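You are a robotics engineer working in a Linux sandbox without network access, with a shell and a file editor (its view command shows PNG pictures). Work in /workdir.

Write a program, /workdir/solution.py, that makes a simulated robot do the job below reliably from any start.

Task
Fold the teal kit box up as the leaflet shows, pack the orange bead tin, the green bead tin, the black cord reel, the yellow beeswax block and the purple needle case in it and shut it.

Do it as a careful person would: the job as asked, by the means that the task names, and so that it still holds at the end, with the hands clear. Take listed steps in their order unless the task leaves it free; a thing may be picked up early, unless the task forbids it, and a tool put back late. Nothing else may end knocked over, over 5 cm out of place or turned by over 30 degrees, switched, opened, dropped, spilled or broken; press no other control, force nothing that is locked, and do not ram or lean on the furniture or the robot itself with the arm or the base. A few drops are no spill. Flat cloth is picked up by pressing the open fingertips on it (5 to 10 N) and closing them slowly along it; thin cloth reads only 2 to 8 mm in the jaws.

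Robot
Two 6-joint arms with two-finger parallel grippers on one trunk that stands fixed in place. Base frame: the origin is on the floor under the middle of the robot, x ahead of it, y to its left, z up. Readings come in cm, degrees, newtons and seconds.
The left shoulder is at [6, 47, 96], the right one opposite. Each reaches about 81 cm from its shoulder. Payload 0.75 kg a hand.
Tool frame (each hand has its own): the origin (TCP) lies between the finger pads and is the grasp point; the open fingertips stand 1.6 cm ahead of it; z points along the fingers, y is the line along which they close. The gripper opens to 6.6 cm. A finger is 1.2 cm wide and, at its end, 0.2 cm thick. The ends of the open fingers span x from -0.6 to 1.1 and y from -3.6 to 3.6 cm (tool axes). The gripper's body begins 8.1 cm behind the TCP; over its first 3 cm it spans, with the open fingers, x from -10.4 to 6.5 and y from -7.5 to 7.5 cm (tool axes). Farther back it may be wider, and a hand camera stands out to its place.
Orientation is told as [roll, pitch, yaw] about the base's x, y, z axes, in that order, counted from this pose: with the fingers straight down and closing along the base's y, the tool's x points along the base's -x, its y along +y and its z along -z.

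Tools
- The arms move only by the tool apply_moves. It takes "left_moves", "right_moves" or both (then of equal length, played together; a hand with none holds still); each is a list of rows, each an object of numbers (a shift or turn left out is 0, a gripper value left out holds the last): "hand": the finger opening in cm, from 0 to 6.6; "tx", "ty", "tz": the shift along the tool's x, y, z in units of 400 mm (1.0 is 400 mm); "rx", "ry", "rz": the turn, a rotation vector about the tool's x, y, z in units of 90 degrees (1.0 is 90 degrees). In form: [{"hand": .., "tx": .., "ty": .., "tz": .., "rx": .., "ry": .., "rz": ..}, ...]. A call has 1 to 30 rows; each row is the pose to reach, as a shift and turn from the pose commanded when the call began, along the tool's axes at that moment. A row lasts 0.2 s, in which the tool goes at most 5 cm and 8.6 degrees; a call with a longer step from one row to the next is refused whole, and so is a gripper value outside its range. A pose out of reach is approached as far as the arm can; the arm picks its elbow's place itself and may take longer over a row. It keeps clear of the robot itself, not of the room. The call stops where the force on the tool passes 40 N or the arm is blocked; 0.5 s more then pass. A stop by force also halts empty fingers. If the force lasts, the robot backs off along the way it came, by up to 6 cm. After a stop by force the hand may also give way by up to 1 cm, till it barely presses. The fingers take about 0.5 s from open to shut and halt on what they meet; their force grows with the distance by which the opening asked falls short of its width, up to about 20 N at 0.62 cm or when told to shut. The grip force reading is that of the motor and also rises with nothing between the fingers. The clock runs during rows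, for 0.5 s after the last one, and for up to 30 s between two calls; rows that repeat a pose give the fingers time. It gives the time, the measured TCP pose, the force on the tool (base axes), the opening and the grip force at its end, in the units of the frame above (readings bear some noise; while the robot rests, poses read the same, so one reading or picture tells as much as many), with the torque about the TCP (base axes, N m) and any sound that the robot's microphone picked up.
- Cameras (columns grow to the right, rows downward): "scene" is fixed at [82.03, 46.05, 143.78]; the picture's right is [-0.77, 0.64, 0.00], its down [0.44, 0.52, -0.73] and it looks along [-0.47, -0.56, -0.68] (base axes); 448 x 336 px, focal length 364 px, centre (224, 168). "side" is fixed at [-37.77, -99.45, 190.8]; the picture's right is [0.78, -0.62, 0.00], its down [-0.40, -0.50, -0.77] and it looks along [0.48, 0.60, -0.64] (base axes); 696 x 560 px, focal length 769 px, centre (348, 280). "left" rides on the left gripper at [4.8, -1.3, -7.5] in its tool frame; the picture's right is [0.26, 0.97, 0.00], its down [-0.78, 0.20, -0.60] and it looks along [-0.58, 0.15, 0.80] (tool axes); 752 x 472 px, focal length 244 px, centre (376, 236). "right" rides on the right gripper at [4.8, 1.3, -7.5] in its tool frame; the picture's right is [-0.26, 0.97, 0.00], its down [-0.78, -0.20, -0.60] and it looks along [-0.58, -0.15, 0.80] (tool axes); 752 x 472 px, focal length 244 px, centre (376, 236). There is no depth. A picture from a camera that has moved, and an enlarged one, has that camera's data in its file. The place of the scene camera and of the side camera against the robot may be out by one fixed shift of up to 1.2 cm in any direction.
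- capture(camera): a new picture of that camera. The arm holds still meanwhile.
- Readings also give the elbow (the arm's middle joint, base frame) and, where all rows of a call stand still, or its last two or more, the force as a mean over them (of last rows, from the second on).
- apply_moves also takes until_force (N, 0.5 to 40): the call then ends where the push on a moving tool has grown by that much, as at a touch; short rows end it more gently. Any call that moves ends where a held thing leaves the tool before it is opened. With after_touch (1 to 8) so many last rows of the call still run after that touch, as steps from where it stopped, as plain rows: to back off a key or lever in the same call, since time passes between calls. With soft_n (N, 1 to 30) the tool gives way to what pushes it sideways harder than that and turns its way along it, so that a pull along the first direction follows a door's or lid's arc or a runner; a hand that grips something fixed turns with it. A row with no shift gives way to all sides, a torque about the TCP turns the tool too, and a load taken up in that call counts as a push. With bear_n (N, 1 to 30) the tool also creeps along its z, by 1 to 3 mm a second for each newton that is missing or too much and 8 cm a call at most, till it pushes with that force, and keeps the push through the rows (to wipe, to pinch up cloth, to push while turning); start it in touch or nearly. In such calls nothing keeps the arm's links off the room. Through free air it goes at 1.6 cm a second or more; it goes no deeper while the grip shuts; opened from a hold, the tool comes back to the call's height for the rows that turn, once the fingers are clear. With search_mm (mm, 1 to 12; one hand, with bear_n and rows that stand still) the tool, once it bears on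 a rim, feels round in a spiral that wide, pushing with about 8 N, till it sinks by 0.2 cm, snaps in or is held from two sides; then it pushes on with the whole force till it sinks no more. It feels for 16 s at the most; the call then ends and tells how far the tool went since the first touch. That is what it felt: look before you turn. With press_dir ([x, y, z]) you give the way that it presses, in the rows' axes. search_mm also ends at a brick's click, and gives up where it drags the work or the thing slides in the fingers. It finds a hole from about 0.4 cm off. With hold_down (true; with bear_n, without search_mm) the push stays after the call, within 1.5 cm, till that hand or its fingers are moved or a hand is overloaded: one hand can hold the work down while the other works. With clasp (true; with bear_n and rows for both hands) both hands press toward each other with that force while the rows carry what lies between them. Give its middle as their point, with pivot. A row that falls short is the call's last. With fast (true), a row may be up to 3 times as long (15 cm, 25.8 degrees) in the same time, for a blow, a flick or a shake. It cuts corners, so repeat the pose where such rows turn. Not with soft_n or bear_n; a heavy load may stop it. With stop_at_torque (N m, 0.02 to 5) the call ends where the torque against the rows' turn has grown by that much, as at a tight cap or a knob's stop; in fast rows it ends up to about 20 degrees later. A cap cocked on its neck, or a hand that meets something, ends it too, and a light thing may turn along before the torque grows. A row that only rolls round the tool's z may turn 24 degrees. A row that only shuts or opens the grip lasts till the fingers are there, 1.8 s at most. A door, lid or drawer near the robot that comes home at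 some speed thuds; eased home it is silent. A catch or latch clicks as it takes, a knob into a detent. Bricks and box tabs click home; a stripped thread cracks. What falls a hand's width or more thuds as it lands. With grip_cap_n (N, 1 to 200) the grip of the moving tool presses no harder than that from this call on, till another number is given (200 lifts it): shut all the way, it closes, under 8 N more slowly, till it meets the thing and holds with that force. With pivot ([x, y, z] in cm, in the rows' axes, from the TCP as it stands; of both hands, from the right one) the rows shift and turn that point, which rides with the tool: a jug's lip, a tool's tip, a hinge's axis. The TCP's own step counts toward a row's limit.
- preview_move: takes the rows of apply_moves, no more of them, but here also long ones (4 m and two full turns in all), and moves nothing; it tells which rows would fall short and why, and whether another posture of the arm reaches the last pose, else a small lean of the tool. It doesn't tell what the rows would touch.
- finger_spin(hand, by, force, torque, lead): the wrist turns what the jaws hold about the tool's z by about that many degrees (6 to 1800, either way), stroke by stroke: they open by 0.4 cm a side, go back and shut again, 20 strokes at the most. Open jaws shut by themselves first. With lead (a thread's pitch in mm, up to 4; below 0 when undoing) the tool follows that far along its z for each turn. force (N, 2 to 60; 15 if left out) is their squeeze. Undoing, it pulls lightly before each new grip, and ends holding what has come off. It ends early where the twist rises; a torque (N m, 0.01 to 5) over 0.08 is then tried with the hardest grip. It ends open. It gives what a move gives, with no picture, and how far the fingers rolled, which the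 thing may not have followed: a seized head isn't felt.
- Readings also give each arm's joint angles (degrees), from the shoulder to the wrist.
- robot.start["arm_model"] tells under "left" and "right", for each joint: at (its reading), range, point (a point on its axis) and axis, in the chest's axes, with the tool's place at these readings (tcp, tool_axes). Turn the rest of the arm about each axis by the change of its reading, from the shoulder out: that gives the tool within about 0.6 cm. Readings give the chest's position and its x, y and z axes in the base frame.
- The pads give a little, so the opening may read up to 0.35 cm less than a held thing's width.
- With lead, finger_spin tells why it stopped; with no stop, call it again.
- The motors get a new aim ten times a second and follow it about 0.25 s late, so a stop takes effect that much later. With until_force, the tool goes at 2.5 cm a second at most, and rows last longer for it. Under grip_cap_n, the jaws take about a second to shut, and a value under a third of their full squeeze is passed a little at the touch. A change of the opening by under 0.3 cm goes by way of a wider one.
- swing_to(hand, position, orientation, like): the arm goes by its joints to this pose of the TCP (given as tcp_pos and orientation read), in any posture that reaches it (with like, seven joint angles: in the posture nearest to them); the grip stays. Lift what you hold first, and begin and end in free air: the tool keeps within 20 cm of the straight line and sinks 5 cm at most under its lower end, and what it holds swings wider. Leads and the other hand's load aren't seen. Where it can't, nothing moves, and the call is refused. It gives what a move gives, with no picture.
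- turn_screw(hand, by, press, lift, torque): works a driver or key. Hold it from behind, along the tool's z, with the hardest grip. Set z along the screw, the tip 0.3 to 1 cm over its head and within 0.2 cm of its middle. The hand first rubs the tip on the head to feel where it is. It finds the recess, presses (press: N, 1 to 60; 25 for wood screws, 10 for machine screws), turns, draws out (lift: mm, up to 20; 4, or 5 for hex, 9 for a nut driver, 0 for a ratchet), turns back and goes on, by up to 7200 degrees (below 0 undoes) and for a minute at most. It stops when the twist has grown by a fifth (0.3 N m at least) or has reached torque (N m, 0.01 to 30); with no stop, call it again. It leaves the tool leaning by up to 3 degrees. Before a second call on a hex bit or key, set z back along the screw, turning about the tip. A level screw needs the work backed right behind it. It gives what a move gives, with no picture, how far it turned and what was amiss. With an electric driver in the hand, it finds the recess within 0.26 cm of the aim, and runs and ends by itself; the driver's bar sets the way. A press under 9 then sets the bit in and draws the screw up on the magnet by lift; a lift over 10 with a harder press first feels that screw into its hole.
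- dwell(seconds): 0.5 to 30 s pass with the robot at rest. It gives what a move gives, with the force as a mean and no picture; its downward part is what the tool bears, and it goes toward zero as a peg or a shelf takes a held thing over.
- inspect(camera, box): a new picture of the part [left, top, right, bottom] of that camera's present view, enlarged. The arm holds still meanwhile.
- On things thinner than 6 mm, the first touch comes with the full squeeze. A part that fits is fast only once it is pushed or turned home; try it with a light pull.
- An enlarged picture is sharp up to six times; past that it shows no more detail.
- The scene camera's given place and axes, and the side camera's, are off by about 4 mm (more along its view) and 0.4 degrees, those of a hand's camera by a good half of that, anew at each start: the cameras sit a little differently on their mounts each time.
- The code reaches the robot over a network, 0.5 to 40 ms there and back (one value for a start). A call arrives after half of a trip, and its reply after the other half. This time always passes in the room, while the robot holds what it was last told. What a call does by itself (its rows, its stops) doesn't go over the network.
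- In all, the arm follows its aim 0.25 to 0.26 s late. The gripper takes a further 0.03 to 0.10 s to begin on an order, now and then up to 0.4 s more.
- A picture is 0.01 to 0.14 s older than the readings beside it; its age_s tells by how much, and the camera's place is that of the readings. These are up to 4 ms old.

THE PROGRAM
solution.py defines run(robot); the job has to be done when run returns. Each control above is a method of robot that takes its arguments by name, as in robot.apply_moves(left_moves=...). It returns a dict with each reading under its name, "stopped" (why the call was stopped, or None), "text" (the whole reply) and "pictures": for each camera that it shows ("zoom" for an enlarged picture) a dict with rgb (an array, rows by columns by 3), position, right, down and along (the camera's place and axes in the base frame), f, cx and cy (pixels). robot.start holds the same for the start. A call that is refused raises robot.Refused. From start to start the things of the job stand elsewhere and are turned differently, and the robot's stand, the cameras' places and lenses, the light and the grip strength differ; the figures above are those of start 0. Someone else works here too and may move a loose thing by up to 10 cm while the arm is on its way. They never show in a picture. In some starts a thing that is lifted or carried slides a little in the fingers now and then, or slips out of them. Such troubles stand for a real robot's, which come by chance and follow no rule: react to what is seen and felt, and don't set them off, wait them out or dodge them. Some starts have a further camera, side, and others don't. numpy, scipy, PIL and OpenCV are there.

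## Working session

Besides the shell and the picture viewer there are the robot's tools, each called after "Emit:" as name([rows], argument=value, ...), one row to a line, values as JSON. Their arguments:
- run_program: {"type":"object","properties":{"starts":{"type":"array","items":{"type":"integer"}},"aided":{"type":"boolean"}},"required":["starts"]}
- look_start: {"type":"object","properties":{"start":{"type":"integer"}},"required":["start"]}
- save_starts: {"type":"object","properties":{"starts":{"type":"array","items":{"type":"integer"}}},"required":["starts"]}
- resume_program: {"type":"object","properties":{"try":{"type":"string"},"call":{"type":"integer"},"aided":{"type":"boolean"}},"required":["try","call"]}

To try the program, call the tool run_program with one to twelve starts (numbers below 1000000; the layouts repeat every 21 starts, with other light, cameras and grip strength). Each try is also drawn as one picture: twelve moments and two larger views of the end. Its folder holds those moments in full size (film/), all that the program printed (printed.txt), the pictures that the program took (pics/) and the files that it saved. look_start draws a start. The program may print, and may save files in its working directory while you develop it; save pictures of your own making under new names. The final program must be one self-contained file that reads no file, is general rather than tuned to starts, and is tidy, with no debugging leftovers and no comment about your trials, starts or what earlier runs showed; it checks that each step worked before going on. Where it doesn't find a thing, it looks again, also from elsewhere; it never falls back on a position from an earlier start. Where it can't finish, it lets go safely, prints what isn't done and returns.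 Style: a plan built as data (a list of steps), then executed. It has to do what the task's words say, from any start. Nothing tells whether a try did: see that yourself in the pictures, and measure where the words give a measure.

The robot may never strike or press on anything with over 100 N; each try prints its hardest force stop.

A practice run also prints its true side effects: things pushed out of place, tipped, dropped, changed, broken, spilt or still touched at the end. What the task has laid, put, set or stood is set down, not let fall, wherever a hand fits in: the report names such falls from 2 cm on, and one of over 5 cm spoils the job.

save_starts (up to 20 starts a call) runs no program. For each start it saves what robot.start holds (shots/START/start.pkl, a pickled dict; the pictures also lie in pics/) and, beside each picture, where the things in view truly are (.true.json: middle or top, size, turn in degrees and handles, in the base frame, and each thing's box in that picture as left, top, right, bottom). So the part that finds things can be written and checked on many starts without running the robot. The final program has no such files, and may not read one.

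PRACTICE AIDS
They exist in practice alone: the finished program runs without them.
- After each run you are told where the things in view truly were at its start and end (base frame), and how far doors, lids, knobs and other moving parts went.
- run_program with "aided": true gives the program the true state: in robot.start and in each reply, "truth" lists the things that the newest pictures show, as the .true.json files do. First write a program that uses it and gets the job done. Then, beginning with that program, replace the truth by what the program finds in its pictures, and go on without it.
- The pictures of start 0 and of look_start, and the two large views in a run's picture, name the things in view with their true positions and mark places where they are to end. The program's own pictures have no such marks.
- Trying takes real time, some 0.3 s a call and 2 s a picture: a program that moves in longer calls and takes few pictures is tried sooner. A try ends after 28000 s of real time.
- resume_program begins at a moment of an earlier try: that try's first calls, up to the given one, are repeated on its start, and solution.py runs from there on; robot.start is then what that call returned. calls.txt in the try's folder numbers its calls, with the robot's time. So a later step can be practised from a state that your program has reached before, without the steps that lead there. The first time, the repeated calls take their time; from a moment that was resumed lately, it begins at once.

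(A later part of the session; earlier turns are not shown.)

Emit:
run_program(starts=[9,0,4,2,1,3], aided=true)

```text
start 9: the program ran to its end; ended at 1047 s after 552 calls; force stops 0; side effects: none; picture: runs/085_start9/film.png
truly, at the start (base frame, cm): teal kit box middle [37.9, 7.4, 74.1], turned -82.0 degrees; orange bead tin middle [39.0, -19.6, 75.0], turned 92.0 degrees; teal kit box inside top [38.1, 7.4, 74.3], turned -82.0 degrees; green bead tin middle [28.4, -14.0, 75.0], turned 93.0 degrees; black cord reel middle [47.0, -20.6, 75.1], turned -157.0 degrees; yellow beeswax block middle [52.5, -11.2, 74.9], turned -32.0 degrees; purple needle case middle [38.1, -11.8, 74.8], turned -72.0 degrees; teal kit box front wall middle [29.4, 6.2, 74.1], turned to -0.0 degrees (shut 90.0, open 0.0); teal kit box wall top middle [27.0, 5.8, 74.1], turned to -0.0 degrees (shut 90.0, open 0.0); teal kit box right side middle [39.4, -3.4, 74.1], turned to 0.0 degrees (shut 90.0, open 0.0); teal kit box inner wall middle [24.5, 5.5, 74.1], turned to 0.0 degrees (shut 90.0, open 0.0); teal kit box right front ear middle [30.7, -4.5, 74.1], turned to -0.0 degrees (shut 90.0, open 0.0); teal kit box back wall middle [46.4, 8.5, 74.1], turned to -0.0 degrees (shut 90.0, open 0.0); teal kit box left side middle [36.4, 18.1, 74.1], turned to 0.0 degrees (shut 90.0, open 0.0); teal kit box left front ear middle [27.7, 16.8, 74.1], turned to -0.0 degrees (shut 90.0, open 0.0); teal kit box right back ear middle [47.8, -2.2, 74.1], turned to 0.0 degrees (shut 90.0, open 0.0)
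truly, at the end (base frame, cm): teal kit box middle [53.1, 22.5, 74.2], turned 129.0 degrees; orange bead tin middle [39.0, -19.6, 75.0], turned 92.0 degrees; teal kit box inside top [53.0, 22.4, 74.3], turned 129.0 degrees; green bead tin middle [28.4, -14.0, 75.0], turned 93.0 degrees; black cord reel middle [47.0, -20.6, 75.1], turned -157.0 degrees; yellow beeswax block middle [52.5, -11.2, 74.9], turned -32.0 degrees; purple needle case middle [56.9, -20.6, 74.8], turned -89.0 degrees; teal kit box right back ear middle [44.1, 23.6, 76.6], turned to 83.9 degrees (shut 90.0, open 0.0); teal kit box left back ear middle [52.9, 12.9, 77.1], turned to 85.1 degrees (shut 90.0, open 0.0); teal kit box inner wall middle [58.7, 27.2, 79.1], turned to 71.6 degrees (shut 90.0, open 0.0); teal kit box right side middle [47.4, 29.5, 76.3], turned to 81.7 degrees (shut 90.0, open 0.0); teal kit box back wall middle [46.5, 17.1, 74.2], turned to -0.0 degrees (shut 90.0, open 0.0); teal kit box right lid wing middle [34.8, 18.3, 75.7], turned to 85.9 degrees (shut 90.0, open 0.0); teal kit box right front ear middle [54.1, 31.6, 76.7], turned to 80.5 degrees (shut 90.0, open 0.0); teal kit box wall top middle [60.2, 28.3, 77.9], turned to 31.5 degrees (shut 90.0, open 0.0); teal kit box lid middle [40.2, 12.0, 74.2], turned to 0.0 degrees (shut 90.0, open 0.0)
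truly, parts that move: teal kit box front wall turns from 90 (shut) to 0 (open) degrees: -0 at the start, -0.4 to 92.8 on the way, 51.2 at the end; teal kit box wall top turns from 90 (shut) to 0 (open) degrees: -0 at the start, -0.1 to 58.9 on the way, 31.5 at the end; teal kit box right side turns from 90 (shut) to 0 (open) degrees: 0 at the start, 0 to 140.5 on the way, 81.7 at the end; teal kit box inner wall turns from 90 (shut) to 0 (open) degrees: 0 at the start, -0.7 to 124 on the way, 71.6 at the end; teal kit box right front ear turns from 90 (shut) to 0 (open) degrees: -0 at the start, -14.2 to 142.7 on the way, 80.5 at the end; teal kit box back wall turns from 90 (shut) to 0 (open) degrees: -0 at the start, -0.3 to 7.4 on the way, -0 at the end; teal kit box left side turns from 90 (shut) to 0 (open) degrees: 0 at the start, 0 to 143.6 on the way, 65.9 at the end; teal kit box left front ear turns from 90 (shut) to 0 (open) degrees: -0 at the start, -25.2 to 0.1 on the way, -9 at the end
LS29 LS68 LS81 LS83 RS27 RS67 RS77 RS82 RF78 LB87 RB85 WT10 WT23 WT33 FW25 FW47 IW60 IW12 IW64 IW61 FAIL LW10 LW82 LW86 RW58 RW86 FL14 FL92 TROUBLE front not locked | calls 552 t 1047 real 1435 cpu 28

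start 0: the program ran to its end; ended at 1003 s after 544 calls; force stops 3, the hardest at 43 N; side effects: none; picture: runs/085_start0/film.png
truly, at the start (base frame, cm): teal kit box middle [37.9, 0.2, 74.1], turned 14.0 degrees; orange bead tin middle [43.3, -22.2, 75.0], turned -88.0 degrees; teal kit box inside top [37.8, 0.3, 74.3], turned 14.0 degrees; green bead tin middle [33.0, -22.5, 75.0], turned 96.0 degrees; black cord reel middle [53.1, -14.1, 75.1], turned 121.0 degrees; yellow beeswax block middle [50.8, -20.9, 74.9], turned -136.0 degrees; purple needle case middle [59.8, -14.3, 74.8], turned 33.0 degrees; teal kit box back wall middle [35.8, 8.5, 74.1], turned to -0.0 degrees (shut 90.0, open 0.0); teal kit box lid middle [33.8, 16.3, 74.1], turned to -0.0 degrees (shut 90.0, open 0.0); teal kit box left back ear middle [25.3, 5.7, 74.1], turned to 0.0 degrees (shut 90.0, open 0.0); teal kit box left lid wing middle [24.2, 14.1, 74.1], turned to 0.0 degrees (shut 90.0, open 0.0); teal kit box right back ear middle [46.2, 11.1, 74.1], turned to 0.0 degrees (shut 90.0, open 0.0); teal kit box left side middle [27.4, -2.5, 74.1], turned to 0.0 degrees (shut 90.0, open 0.0); teal kit box right lid wing middle [43.2, 19.0, 74.1], turned to 0.0 degrees (shut 90.0, open 0.0); teal kit box right side middle [48.4, 2.8, 74.1], turned to 0.0 degrees (shut 90.0, open 0.0); teal kit box lid flap middle [31.9, 23.6, 74.1], turned to 0.0 degrees (shut 90.0, open 0.0)
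truly, at the end (base frame, cm): teal kit box middle [53.1, 22.2, 74.2], turned 129.0 degrees; orange bead tin middle [43.3, -22.2, 75.0], turned -88.0 degrees; teal kit box inside top [52.9, 22.1, 74.3], turned 129.0 degrees; green bead tin middle [33.0, -22.5, 75.0], turned 96.0 degrees; black cord reel middle [53.1, -14.1, 75.1], turned 121.0 degrees; yellow beeswax block middle [50.8, -20.9, 74.9], turned -136.0 degrees; purple needle case middle [59.8, -14.3, 74.8], turned 33.0 degrees; teal kit box right back ear middle [44.1, 23.2, 76.6], turned to 84.7 degrees (shut 90.0, open 0.0); teal kit box right lid wing middle [34.7, 18.0, 75.7], turned to 82.6 degrees (shut 90.0, open 0.0); teal kit box right side middle [47.4, 29.1, 76.3], turned to 83.0 degrees (shut 90.0, open 0.0); teal kit box back wall middle [46.4, 16.8, 74.2], turned to -0.0 degrees (shut 90.0, open 0.0); teal kit box lid middle [40.2, 11.6, 74.2], turned to -0.0 degrees (shut 90.0, open 0.0); teal kit box left back ear middle [52.4, 13.2, 76.6], turned to 85.9 degrees (shut 90.0, open 0.0); teal kit box lid flap middle [34.9, 7.3, 75.6], turned to 54.6 degrees (shut 90.0, open 0.0); teal kit box inner wall middle [58.7, 26.9, 79.1], turned to 71.5 degrees (shut 90.0, open 0.0); teal kit box right front ear middle [54.1, 31.1, 76.6], turned to 81.4 degrees (shut 90.0, open 0.0)
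truly, parts that move: teal kit box back wall turns from 90 (shut) to 0 (open) degrees: -0 at the start, -0.2 to 7.9 on the way, -0 at the end; teal kit box lid turns from 90 (shut) to 0 (open) degrees: -0 at the start, -0.7 to 0.2 on the way, -0 at the end; teal kit box left back ear turns from 90 (shut) to 0 (open) degrees: 0 at the start, -19.5 to 146.5 on the way, 85.9 at the end; teal kit box left lid wing turns from 90 (shut) to 0 (open) degrees: 0 at the start, 0 to 157.1 on the way, 84.6 at the end; teal kit box right back ear turns from 90 (shut) to 0 (open) degrees: 0 at the start, -31 to 144 on the way, 84.7 at the end; teal kit box left side turns from 90 (shut) to 0 (open) degrees: 0 at the start, 0 to 144.8 on the way, 82.5 at the end; teal kit box right lid wing turns from 90 (shut) to 0 (open) degrees: 0 at the start, 0 to 154.1 on the way, 82.6 at the end; teal kit box right side turns from 90 (shut) to 0 (open) degrees: 0 at the start, 0 to 147.7 on the way, 83 at the end
LS21 LS51 LS68 ! LS79 LS83 RS12 ! RS25 RS67 RS82 LF80 RF79 LB88 RB86 WT6 WT17 WT40 FW25 FW48 IW56 IW-2 IW16 IW15 FAIL ! LW32 LW69 LW85 RW34 RW68 RW82 FL26 FL53 TROUBLE front not locked | calls 544 t 1003 real 1379 cpu 22

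start 4: the program ran to its end; ended at 725 s after 386 calls; force stops 2, the hardest at 42 N; side effects: none; picture: runs/085_start4/film.png
truly, at the start (base frame, cm): teal kit box middle [38.5, 36.5, 74.1], turned -134.0 degrees; orange bead tin middle [29.8, 1.4, 75.0], turned 157.0 degrees; teal kit box inside top [38.7, 36.4, 74.3], turned -134.0 degrees; green bead tin middle [28.3, 9.5, 75.0], turned -92.0 degrees; black cord reel middle [48.3, -4.1, 75.1], turned -46.0 degrees; yellow beeswax block middle [39.0, 2.6, 74.9], turned 6.0 degrees; purple needle case middle [55.3, -0.4, 74.8], turned -23.0 degrees; teal kit box right side middle [31.0, 28.8, 74.1], turned to 0.0 degrees (shut 90.0, open 0.0); teal kit box right back ear middle [37.1, 22.9, 74.1], turned to 0.0 degrees (shut 90.0, open 0.0); teal kit box back wall middle [44.7, 30.6, 74.1], turned to -0.0 degrees (shut 90.0, open 0.0); teal kit box right front ear middle [24.7, 34.9, 74.1], turned to -0.0 degrees (shut 90.0, open 0.0); teal kit box front wall middle [32.4, 42.5, 74.1], turned to -0.0 degrees (shut 90.0, open 0.0); teal kit box wall top middle [30.6, 44.2, 74.1], turned to -0.0 degrees (shut 90.0, open 0.0); teal kit box inner wall middle [28.8, 45.9, 74.1], turned to -0.0 degrees (shut 90.0, open 0.0); teal kit box right lid wing middle [43.8, 17.7, 74.1], turned to 0.0 degrees (shut 90.0, open 0.0); teal kit box lid middle [50.5, 24.9, 74.1], turned to -0.0 degrees (shut 90.0, open 0.0)
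truly, at the end (base frame, cm): teal kit box middle [51.4, 18.3, 74.2], turned -5.0 degrees; orange bead tin middle [31.2, 63.3, 75.0], turned 151.0 degrees; teal kit box inside top [51.4, 18.5, 74.3], turned -5.0 degrees; green bead tin middle [31.2, 55.7, 75.0], turned -97.0 degrees; black cord reel middle [48.3, -4.1, 75.1], turned -46.0 degrees; yellow beeswax block middle [60.5, 4.8, 74.9], turned -18.0 degrees; purple needle case middle [55.3, -0.4, 74.8], turned -23.0 degrees; teal kit box left front ear middle [44.5, 12.2, 76.6], turned to 76.9 degrees (shut 90.0, open 0.0); teal kit box left side middle [42.6, 19.1, 76.3], turned to 84.6 degrees (shut 90.0, open 0.0); teal kit box inner wall middle [50.2, 5.7, 76.2], turned to 0.2 degrees (shut 90.0, open 0.0); teal kit box wall top middle [50.3, 7.4, 74.4], turned to 47.7 degrees (shut 90.0, open 0.0); teal kit box front wall middle [50.6, 9.7, 74.2], turned to -0.7 degrees (shut 90.0, open 0.0); teal kit box left back ear middle [45.5, 25.2, 76.5], turned to 84.0 degrees (shut 90.0, open 0.0); teal kit box right front ear middle [57.1, 11.1, 76.8], turned to 77.1 degrees (shut 90.0, open 0.0); teal kit box right side middle [60.4, 17.5, 76.3], turned to 79.8 degrees (shut 90.0, open 0.0); teal kit box right back ear middle [58.5, 23.8, 76.7], turned to 87.8 degrees (shut 90.0, open 0.0)
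truly, parts that move: teal kit box right side turns from 90 (shut) to 0 (open) degrees: 0 at the start, 0 to 149.6 on the way, 79.8 at the end; teal kit box right back ear turns from 90 (shut) to 0 (open) degrees: 0 at the start, -41.3 to 148.3 on the way, 87.8 at the end; teal kit box back wall turns from 90 (shut) to 0 (open) degrees: -0 at the start, -0.1 to 0.8 on the way, 0.1 at the end; teal kit box right front ear turns from 90 (shut) to 0 (open) degrees: -0 at the start, -41.4 to 141.8 on the way, 77.1 at the end; teal kit box front wall turns from 90 (shut) to 0 (open) degrees: -0 at the start, -0.7 to 1.1 on the way, -0.7 at the end; teal kit box wall top turns from 90 (shut) to 0 (open) degrees: -0 at the start, -0 to 119.9 on the way, 47.7 at the end; teal kit box inner wall turns from 90 (shut) to 0 (open) degrees: -0 at the start, -0.6 to 12.3 on the way, 0.2 at the end; teal kit box right lid wing turns from 90 (shut) to 0 (open) degrees: 0 at the start, 0 to 0.1 on the way, 0.1 at the end
RS32 RS68 RS80 RS89 LS31 LS68 LS80 ! LS80 LS84 LF78 RF80 LB86 RB89 WT9 WT23 WT45 ! FW-0 FAIL ! IW21 FAIL ! LW0 TROUBLE the box can't be made out | calls 386 t 725 real 975 cpu 74

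start 2: the program ran to its end; ended at 603 s after 286 calls; force stops 6, the hardest at 49 N; side effects: none; picture: runs/085_start2/film.png
truly, at the start (base frame, cm): teal kit box middle [54.6, 20.0, 74.1], turned -4.0 degrees; orange bead tin middle [29.2, 11.8, 75.0], turned -96.0 degrees; teal kit box inside top [54.6, 20.1, 74.3], turned -4.0 degrees; green bead tin middle [53.6, -4.0, 75.0], turned -1.0 degrees; black cord reel middle [39.8, 2.6, 75.1], turned -77.0 degrees; yellow beeswax block middle [33.5, -2.6, 74.9], turned 101.0 degrees; purple needle case middle [43.0, -4.3, 74.8], turned 33.0 degrees; teal kit box left front ear middle [43.2, 11.9, 74.1], turned to -0.0 degrees (shut 90.0, open 0.0); teal kit box inner wall middle [53.6, 6.5, 74.1], turned to 0.0 degrees (shut 90.0, open 0.0); teal kit box left side middle [43.8, 20.7, 74.1], turned to 0.0 degrees (shut 90.0, open 0.0); teal kit box wall top middle [53.8, 8.9, 74.1], turned to 0.0 degrees (shut 90.0, open 0.0); teal kit box left back ear middle [44.4, 29.2, 74.1], turned to 0.0 degrees (shut 90.0, open 0.0); teal kit box front wall middle [54.0, 11.4, 74.1], turned to -0.0 degrees (shut 90.0, open 0.0); teal kit box left lid wing middle [46.0, 37.5, 74.1], turned to 0.0 degrees (shut 90.0, open 0.0); teal kit box back wall middle [55.1, 28.5, 74.1], turned to -0.0 degrees (shut 90.0, open 0.0); teal kit box right front ear middle [64.7, 10.4, 74.1], turned to -0.0 degrees (shut 90.0, open 0.0)
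truly, at the end (base frame, cm): teal kit box middle [47.4, 23.6, 74.1], turned -32.0 degrees; orange bead tin middle [29.2, 11.8, 75.0], turned -96.0 degrees; teal kit box inside top [47.4, 23.7, 74.3], turned -32.0 degrees; green bead tin middle [53.6, -4.0, 75.0], turned -1.0 degrees; black cord reel middle [39.8, 2.6, 75.1], turned -77.0 degrees; yellow beeswax block middle [33.5, -2.6, 74.9], turned 101.0 degrees; purple needle case middle [43.0, -4.3, 74.8], turned 33.0 degrees; teal kit box left back ear middle [45.0, 32.3, 76.7], turned to 88.3 degrees (shut 90.0, open 0.0); teal kit box left side middle [39.7, 28.3, 76.3], turned to 80.0 degrees (shut 90.0, open 0.0); teal kit box right back ear middle [56.4, 25.5, 76.7], turned to 82.4 degrees (shut 90.0, open 0.0); teal kit box left front ear middle [38.4, 21.3, 76.7], turned to 77.6 degrees (shut 90.0, open 0.0); teal kit box back wall middle [51.9, 30.9, 74.2], turned to 0.1 degrees (shut 90.0, open 0.0); teal kit box right side middle [55.1, 18.8, 76.3], turned to 78.4 degrees (shut 90.0, open 0.0); teal kit box right front ear middle [49.3, 14.3, 76.8], turned to 73.1 degrees (shut 90.0, open 0.0); teal kit box lid middle [56.1, 37.7, 74.2], turned to -0.1 degrees (shut 90.0, open 0.0); teal kit box left lid wing middle [47.9, 43.1, 74.2], turned to 0.2 degrees (shut 90.0, open 0.0)
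truly, parts that move: teal kit box left front ear turns from 90 (shut) to 0 (open) degrees: -0 at the start, -33.4 to 142.9 on the way, 77.6 at the end; teal kit box inner wall turns from 90 (shut) to 0 (open) degrees: 0 at the start, -0.1 to 0 on the way, -0.1 at the end; teal kit box left side turns from 90 (shut) to 0 (open) degrees: 0 at the start, -0.2 to 147.7 on the way, 80 at the end; teal kit box wall top turns from 90 (shut) to 0 (open) degrees: 0 at the start, -0.2 to 0 on the way, -0.1 at the end; teal kit box left back ear turns from 90 (shut) to 0 (open) degrees: 0 at the start, -33.4 to 148.3 on the way, 88.3 at the end; teal kit box front wall turns from 90 (shut) to 0 (open) degrees: -0 at the start, -0 to 0.5 on the way, 0.4 at the end; teal kit box left lid wing turns from 90 (shut) to 0 (open) degrees: 0 at the start, 0 to 0.2 on the way, 0.2 at the end; teal kit box back wall turns from 90 (shut) to 0 (open) degrees: -0 at the start, -0.4 to 0.4 on the way, 0.1 at the end
! LS-1 ! LS1 ! LS-1 ! LS-0 LS28 LS67 LS79 ! LS87 ! RS28 RS69 RS76 RS86 LF80 RF75 RB82 RB82 RB82 RB83 LB87 TROUBLE the right back ear doesn't stay as it should | calls 286 t 603 real 828 cpu 23

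start 1: the program ran to its end; ended at 1066 s after 574 calls; force stops 6, the hardest at 56 N; side effects: none; picture: runs/085_start1/film.png
truly, at the start (base frame, cm): teal kit box middle [31.9, 10.4, 74.1], turned -104.0 degrees; orange bead tin middle [30.4, -9.5, 75.0], turned -111.0 degrees; teal kit box inside top [32.1, 10.3, 74.3], turned -104.0 degrees; green bead tin middle [55.3, -7.0, 75.0], turned -37.0 degrees; black cord reel middle [32.2, -19.2, 75.1], turned 147.0 degrees; yellow beeswax block middle [44.5, -14.8, 74.9], turned 66.0 degrees; purple needle case middle [53.3, -18.5, 74.8], turned -16.0 degrees; teal kit box left side middle [34.5, 20.9, 74.1], turned to 0.0 degrees (shut 90.0, open 0.0); teal kit box back wall middle [40.3, 8.4, 74.1], turned to -0.0 degrees (shut 90.0, open 0.0); teal kit box front wall middle [23.6, 12.4, 74.1], turned to -0.0 degrees (shut 90.0, open 0.0); teal kit box left back ear middle [42.7, 18.9, 74.1], turned to 0.0 degrees (shut 90.0, open 0.0); teal kit box wall top middle [21.2, 13.0, 74.1], turned to -0.0 degrees (shut 90.0, open 0.0); teal kit box left front ear middle [25.9, 22.9, 74.1], turned to -0.0 degrees (shut 90.0, open 0.0); teal kit box right side middle [29.4, -0.2, 74.1], turned to 0.0 degrees (shut 90.0, open 0.0); teal kit box inner wall middle [18.8, 13.5, 74.1], turned to -0.0 degrees (shut 90.0, open 0.0); teal kit box right back ear middle [37.7, -2.1, 74.1], turned to 0.0 degrees (shut 90.0, open 0.0)
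truly, at the end (base frame, cm): teal kit box middle [36.5, 4.2, 74.2], turned -30.0 degrees; orange bead tin middle [32.0, 55.1, 75.0], turned -107.0 degrees; teal kit box inside top [36.6, 4.4, 74.3], turned -30.0 degrees; green bead tin middle [55.3, -7.0, 75.0], turned -37.0 degrees; black cord reel middle [32.2, -19.2, 75.1], turned 147.0 degrees; yellow beeswax block middle [44.5, -14.8, 74.9], turned 66.0 degrees; purple needle case middle [53.3, -18.5, 74.8], turned -16.0 degrees; teal kit box right lid wing middle [52.3, 14.5, 75.7], turned to 81.3 degrees (shut 90.0, open 0.0); teal kit box lid flap middle [48.4, 24.5, 75.6], turned to 55.3 degrees (shut 90.0, open 0.0); teal kit box lid middle [44.9, 18.6, 74.2], turned to -0.0 degrees (shut 90.0, open 0.0); teal kit box right back ear middle [45.3, 6.4, 76.6], turned to 84.0 degrees (shut 90.0, open 0.0); teal kit box left lid wing middle [37.8, 23.0, 75.7], turned to 83.5 degrees (shut 90.0, open 0.0); teal kit box back wall middle [40.8, 11.6, 74.2], turned to -0.0 degrees (shut 90.0, open 0.0); teal kit box left back ear middle [34.2, 12.8, 76.3], turned to 86.1 degrees (shut 90.0, open 0.0); teal kit box right side middle [44.2, -0.3, 76.3], turned to 83.5 degrees (shut 90.0, open 0.0); teal kit box left side middle [29.0, 8.6, 76.3], turned to 88.6 degrees (shut 90.0, open 0.0)
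truly, parts that move: teal kit box left side turns from 90 (shut) to 0 (open) degrees: 0 at the start, 0 to 149.4 on the way, 88.6 at the end; teal kit box back wall turns from 90 (shut) to 0 (open) degrees: -0 at the start, -0.3 to 8.2 on the way, -0 at the end; teal kit box front wall turns from 90 (shut) to 0 (open) degrees: -0 at the start, -1 to 91.3 on the way, 50.1 at the end; teal kit box left back ear turns from 90 (shut) to 0 (open) degrees: 0 at the start, -40.4 to 146.8 on the way, 86.1 at the end; teal kit box wall top turns from 90 (shut) to 0 (open) degrees: -0 at the start, -0.1 to 58.7 on the way, 31.3 at the end; teal kit box left front ear turns from 90 (shut) to 0 (open) degrees: -0 at the start, -40.4 to 142.1 on the way, 85.9 at the end; teal kit box right side turns from 90 (shut) to 0 (open) degrees: 0 at the start, 0 to 144.2 on the way, 83.5 at the end; teal kit box inner wall turns from 90 (shut) to 0 (open) degrees: -0 at the start, -0.5 to 122.8 on the way, 71.2 at the end
LS28 LS68 LS79 LS89 ! RS24 RS68 RS78 ! RS84 LF79 RF78 LB87 RB85 WT7 ! WT15 WT38 FW28 FW48 IW56 IW1 IW15 IW0 FAIL ! LW27 LW68 LW84 ! RW-6 ! RW54 RW68 RW81 FL25 FL54 TROUBLE front not locked | calls 574 t 1066 real 1510 cpu 26

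start 3: the program ran to its end; ended at 1033 s after 599 calls; force stops 4, the hardest at 53 N; side effects: none; picture: runs/085_start3/film.png
truly, at the start (base frame, cm): teal kit box middle [35.6, 11.0, 74.1], turned -89.0 degrees; orange bead tin middle [34.8, -16.9, 75.0], turned -18.0 degrees; teal kit box inside top [35.8, 11.0, 74.3], turned -89.0 degrees; green bead tin middle [42.7, -15.4, 75.0], turned -104.0 degrees; black cord reel middle [27.5, -23.8, 75.1], turned -6.0 degrees; yellow beeswax block middle [47.7, -5.3, 74.9], turned -157.0 degrees; purple needle case middle [58.3, -11.0, 74.8], turned -4.0 degrees; teal kit box right side middle [35.8, 0.2, 74.1], turned to 0.0 degrees (shut 90.0, open 0.0); teal kit box front wall middle [27.1, 10.8, 74.1], turned to -0.0 degrees (shut 90.0, open 0.0); teal kit box wall top middle [24.6, 10.8, 74.1], turned to -0.0 degrees (shut 90.0, open 0.0); teal kit box right front ear middle [27.1, 0.0, 74.1], turned to -0.0 degrees (shut 90.0, open 0.0); teal kit box back wall middle [44.2, 11.2, 74.1], turned to -0.0 degrees (shut 90.0, open 0.0); teal kit box inner wall middle [22.1, 10.7, 74.1], turned to 0.0 degrees (shut 90.0, open 0.0); teal kit box right back ear middle [44.3, 0.4, 74.1], turned to 0.0 degrees (shut 90.0, open 0.0); teal kit box left side middle [35.4, 21.8, 74.1], turned to 0.0 degrees (shut 90.0, open 0.0); teal kit box left front ear middle [26.7, 21.6, 74.1], turned to -0.0 degrees (shut 90.0, open 0.0)
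truly, at the end (base frame, cm): teal kit box middle [34.7, 3.0, 74.2], turned 7.0 degrees; orange bead tin middle [34.8, -16.9, 75.0], turned -18.0 degrees; teal kit box inside top [34.6, 3.2, 74.3], turned 7.0 degrees; green bead tin middle [42.7, -15.4, 75.0], turned -104.0 degrees; black cord reel middle [27.5, -23.8, 75.1], turned -6.0 degrees; yellow beeswax block middle [58.4, -24.3, 74.9], turned 180.0 degrees; purple needle case middle [58.3, -11.0, 74.8], turned -4.0 degrees; teal kit box left lid wing middle [24.3, 18.7, 75.7], turned to 86.8 degrees (shut 90.0, open 0.0); teal kit box left back ear middle [27.4, 8.4, 76.6], turned to 84.3 degrees (shut 90.0, open 0.0); teal kit box lid flap middle [31.7, 26.3, 75.6], turned to 55.3 degrees (shut 90.0, open 0.0); teal kit box lid middle [32.5, 19.5, 74.2], turned to -0.0 degrees (shut 90.0, open 0.0); teal kit box back wall middle [33.6, 11.5, 74.2], turned to -0.0 degrees (shut 90.0, open 0.0); teal kit box right lid wing middle [40.7, 20.8, 75.7], turned to 86.0 degrees (shut 90.0, open 0.0); teal kit box right back ear middle [40.4, 10.1, 76.6], turned to 85.1 degrees (shut 90.0, open 0.0); teal kit box left side middle [25.8, 1.9, 76.3], turned to 81.9 degrees (shut 90.0, open 0.0); teal kit box inner wall middle [35.6, -4.3, 79.1], turned to 71.1 degrees (shut 90.0, open 0.0)
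truly, parts that move: teal kit box right side turns from 90 (shut) to 0 (open) degrees: 0 at the start, 0 to 146.2 on the way, 81.3 at the end; teal kit box front wall turns from 90 (shut) to 0 (open) degrees: -0 at the start, -0.9 to 92.7 on the way, 51.2 at the end; teal kit box wall top turns from 90 (shut) to 0 (open) degrees: -0 at the start, -0.1 to 59.3 on the way, 30.9 at the end; teal kit box right front ear turns from 90 (shut) to 0 (open) degrees: -0 at the start, -27.9 to 139.9 on the way, 80.3 at the end; teal kit box back wall turns from 90 (shut) to 0 (open) degrees: -0 at the start, -0.3 to 7.9 on the way, -0 at the end; teal kit box inner wall turns from 90 (shut) to 0 (open) degrees: 0 at the start, -0.4 to 122.7 on the way, 71.1 at the end; teal kit box right back ear turns from 90 (shut) to 0 (open) degrees: 0 at the start, -27.9 to 145 on the way, 85.1 at the end; teal kit box left side turns from 90 (shut) to 0 (open) degrees: 0 at the start, 0 to 146.8 on the way, 81.9 at the end
LS24 LS67 LS83 ! RS23 RS21 RS69 RS82 RF78 LB85 RB86 LF74 WT11 WT20 WT41 FW27 FW48 IW1 IW1 IW1 IW62 FAIL ! LW6 ! LW6 ! LW8 LW83 RW26 LW87 RW47 RW68 RW86 FL28 FL54 TROUBLE front not locked | calls 599 t 1033 real 1450 cpu 25
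```

```bash
cd /workdir && cat > sec.sh <<'E'
#!/bin/bash
# sec.sh RUN START 'task regex' [count] [skip]
awk -v pat="^# ($3)" '/^# /{p=($0~pat)} p' runs/$1_start$2/log.txt | grep -v " end \| look " | sed 's/the force on the tool passed its limit at/F/; s/(the readings.*//; s/; the commanded.*//' | grep -v "^! .*stopped" | tail -n +${5:-1} | head -${4:-60} | cut -c1-160
E
chmod +x sec.sh; ./sec.sh 085 0 'inner wall' 64 | sed 's/ @.* t/ t/'
```

```text
# inner wall call 308 t=584
  315 under [[-1.83,7.83],[2.26,2.63]] w6.61 g0 F-4/24 | FW52 WT10 IW53 LS76 LF79 RS76 RF77 t0
  316 upright [[-3.94,8.03],[0.11,2.8]] w6.61 g0 F-5/25 | FW89 WT10 IW53 LS76 LF89 RS76 RF89 t0
  317 roll 165.13 5 [[-3.32,5.51],[-0.03,3.02]] w4.13 g0 F-1/24 | FW93 WT12 IW69 LS76 LF100 RS76 RF99 t0
  318 roll 172.74 8 [[-3.32,5.12],[0.3,2.85]] w4.27 g4 F13/23 | FW92 WT10 IW78 LS76 LF99 RS76 RF99 t0
  319 roll 175.38 11 [[-3.3,4.98],[0.42,2.81]] w4.30 g4 F19/24 | FW92 WT11 IW80 LS77 LF99 RS76 RF99 t0
  320 roll 178.29 14 [[-3.31,4.84],[0.45,2.68]] w4.34 g4 F23/24 | FW92 WT12 IW81 LS78 LF99 RS76 RF99 t0
  321 roll 182.95 17 [[-3.27,4.61],[0.53,2.5]] w4.34 g5 F25/24 | FW92 WT13 IW85 LS79 LF99 RS76 RF99 t0
  322 roll 187.41 20 [[-3.19,4.39],[0.48,2.41]] w4.17 g6 F30/23 | FW92 WT13 IW90 LS80 LF98 RS76 RF98 t0
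  323 roll 218.58 20 [[-3.2,2.56],[0.46,0.8]] w4.06 g6 F10/25 | FW91 WT22 IW110 LS83 LF91 RS76 RF91 t0
  324 roll 240.04 20 [[-2.76,0.74],[0.07,-0.04]] w2.94 g14 F17/22 | FW89 WT32 IW116 LS83 LF90 RS85 RF90 t0
  325 narrow [[-1.94,0.23],[0.15,-0.03]] w2.10 g7 F-3/24 | FW90 WT41 IW120 LS83 LF90 RS86 RF90 t0
  327 squeeze [[-1.69,0.4],[0.12,0.2]] w1.82 g14 F-9/23 | FW90 WT42 IW123 LS83 LF90 RS87 RF90 t1
  328 squeeze [[-1.18,0.89],[0.13,0.66]] w1.33 g19 F-12/24 | FW91 WT51 IW123 LS83 LF90 RS87 RF90 t3
  329 squeeze [[-1.62,1.5],[0.13,1.01]] w1.82 g20 F-7/23 | FW90 WT47 IW120 LS83 LF90 RS87 RF90 t5
  330 square [[-0.51,0.33],[0.33,0.34]] w0.84 g18 F3/20 | FW91 WT58 IW121 LS83 LF90 RS87 RF90 t0
= est FW48 WT47 IW56 LS83 LF80 LB87 RS83 RF81 RB86 @38.1,11.9,139
= tru FW52 WT27 IW72 LS83 LF82 LB86 RS83 RF82 RB85 t0
# inner wall call 336 t=626
  344 under [[-1.55,7.84],[2.53,2.64]] w6.61 g0 F-5/24 | FW53 WT27 IW72 LS83 LF82 RS83 RF82 t0
  345 upright [[-3.61,7.91],[0.45,2.69]] w6.61 g0 F-5/25 | FW91 WT27 IW72 LS81 LF94 RS83 RF94 t0
  346 roll 169.79 5 [[-2.85,5.18],[0.49,2.69]] w4.17 g1 F-2/24 | FW91 WT27 IW72 LS80 LF94 RS83 RF94 t0
  347 roll 203.05 7 [[-2.99,3.67],[0.61,1.57]] w4.17 g1 F2/23 | FW89 WT28 IW88 LS80 LF91 RS81 RF91 t0
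  348 bear [[-3.05,3.24],[0.6,1.16]] w4.20 g2 F11/24 | FW90 WT28 IW93 LS80 LF91 RS82 RF91 t0
  349 crank 205 [[-2.54,2.65],[0.55,0.6]] w3.71 g8 F14/24 | FW88 WT31 IW103 LS80 LF89 RS83 RF89 t0
  350 crank 222 [[-1.96,1.57],[0.57,0.23]] w2.87 g6 F14/25 | FW89 WT43 IW108 LS80 LF89 RS85 RF89 t0
  351 crank 240 [[-1.41,0.84],[0.52,0.02]] w2.10 g8 F12/23 | FW89 WT52 IW113 LS80 LF90 RS87 RF90 t0
  353 squeeze [[-0.62,1.52],[0.57,1.4]] w1.19 g20 F-12/23 | FW90 WT57 IW120 LS80 LF90 RS87 RF90 t5
  354 squeeze [[-0.94,2.01],[0.58,1.76]] w1.54 g20 F-13/24 | FW90 WT51 IW120 LS80 LF90 RS87 RF90 t7
  355 squeeze [[-1.33,2.49],[0.63,1.96]] w2.03 g20 F-7/22 | FW90 WT46 IW119 LS80 LF90 RS87 RF90 t8
  356 square [[-0.09,1.15],[0.75,1.15]] w0.84 g20 F1/21 | FW91 WT59 IW121 LS80 LF90 RS88 RF90 t2
= est FW44 WT103 IW-2 LS82 LF94 LB89 RS83 RF80 RB88 @38.0,11.8,139
= tru FW52 WT30 IW72 LS83 LF82 LB86 RS83 RF82 RB85 t0
# inner wall call 362 t=669
  372 under [[-1.37,7.61],[2.68,2.39]] w6.61 g0 F-4/23 | FW52 WT30 IW72 LS83 LF82 RS83 RF82 t0
  373 upright [[-3.28,7.94],[0.78,2.72]] w6.61 g1 F-6/25 | FW91 WT30 IW72 LS83 LF94 RS83 RF94 t0
  374 roll 167.78 5 [[-2.52,5.2],[0.82,2.71]] w4.17 g1 F-4/23 | FW91 WT30 IW71 LS83 LF94 RS83 RF94 t0
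  375 roll 204.88 5 [[-2.69,3.71],[0.9,1.59]] w4.17 g1 F3/23 | FW90 WT30 IW85 LS83 LF92 RS81 RF92 t0
  376 roll 231.66 5 [[-2.0,2.79],[0.94,1.77]] w3.11 g3 F12/25 | FW88 WT32 IW101 LS83 LF89 RS83 RF89 t0
  377 narrow [[-1.56,2.07],[0.9,1.76]] w2.48 g16 F16/24 | FW89 WT40 IW108 LS83 LF89 RS85 RF89 t0
  379 squeeze [[-0.11,1.81],[0.86,1.72]] w0.98 g18 F3/24 | FW91 WT54 IW122 LS83 LF90 RS87 RF90 t0
  380 square [[0.08,1.65],[0.92,1.66]] w0.84 g16 F17/23 | FW91 WT59 IW120 LS83 LF90 RS88 RF90 t0
= est FW49 WT83 IW16 LS83 LF96 LB87 RS84 RF81 RB85 @38.2,12.1,140
= tru FW52 WT31 IW72 LS83 LF82 LB86 RS83 RF82 RB85 t0
# inner wall call 386 t=706
  393 under [[-1.54,7.79],[2.53,2.61]] w6.58 g0 F-6/23 | FW53 WT31 IW72 LS83 LF82 RS83 RF82 t0
  394 upright [[-3.6,7.92],[0.46,2.7]] w6.61 g1 F-5/25 | FW91 WT31 IW72 LS83 LF94 RS81 RF94 t0
  395 roll 169.85 5 [[-2.85,5.18],[0.48,2.67]] w4.17 g1 F-4/23 | FW91 WT30 IW71 LS83 LF94 RS81 RF94 t0
  396 roll 204.27 7 [[-2.98,3.61],[0.62,1.51]] w4.17 g1 F3/21 | FW88 WT31 IW86 LS83 LF89 RS81 RF89 t0
  397 bear [[-3.1,3.11],[0.58,1.03]] w4.23 g2 F9/23 | FW88 WT31 IW92 LS83 LF89 RS82 RF89 t0
  398 crank 205 [[-2.57,2.51],[0.52,0.41]] w3.74 g7 F15/24 | FW88 WT33 IW102 LS83 LF89 RS83 RF89 t0
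  399 crank 222 [[-2.11,1.44],[0.48,0.04]] w2.94 g6 F16/22 | FW89 WT42 IW108 LS83 LF89 RS85 RF89 t0
  400 crank 240 [[-1.47,0.89],[0.47,0.02]] w2.13 g7 F12/22 | FW89 WT52 IW112 LS83 LF90 RS87 RF90 t0
  402 squeeze [[-0.71,1.6],[0.52,1.47]] w1.23 g20 F-13/24 | FW90 WT57 IW119 LS83 LF90 RS88 RF90 t6
  403 squeeze [[-0.99,2.01],[0.56,1.76]] w1.57 g20 F-14/23 | FW90 WT51 IW120 LS83 LF90 RS88 RF90 t7
  404 squeeze [[-1.34,2.43],[0.57,1.9]] w1.99 g20 F-7/23 | FW90 WT46 IW119 LS83 LF90 RS88 RF90 t8
  405 square [[-0.14,1.13],[0.7,1.14]] w0.84 g19 F0/21 | FW91 WT59 IW120 LS83 LF90 RS88 RF90 t2
= est FW49 WT83 IW15 BW1 LS82 LF94 LB86 RS83 RF82 RB84 @38.3,11.9,139
= tru FW52 WT32 IW72 LS83 LF82 LB86 RS83 RF82 RB85 t0
TROUBLE the inner wall doesn't stay as it should
```

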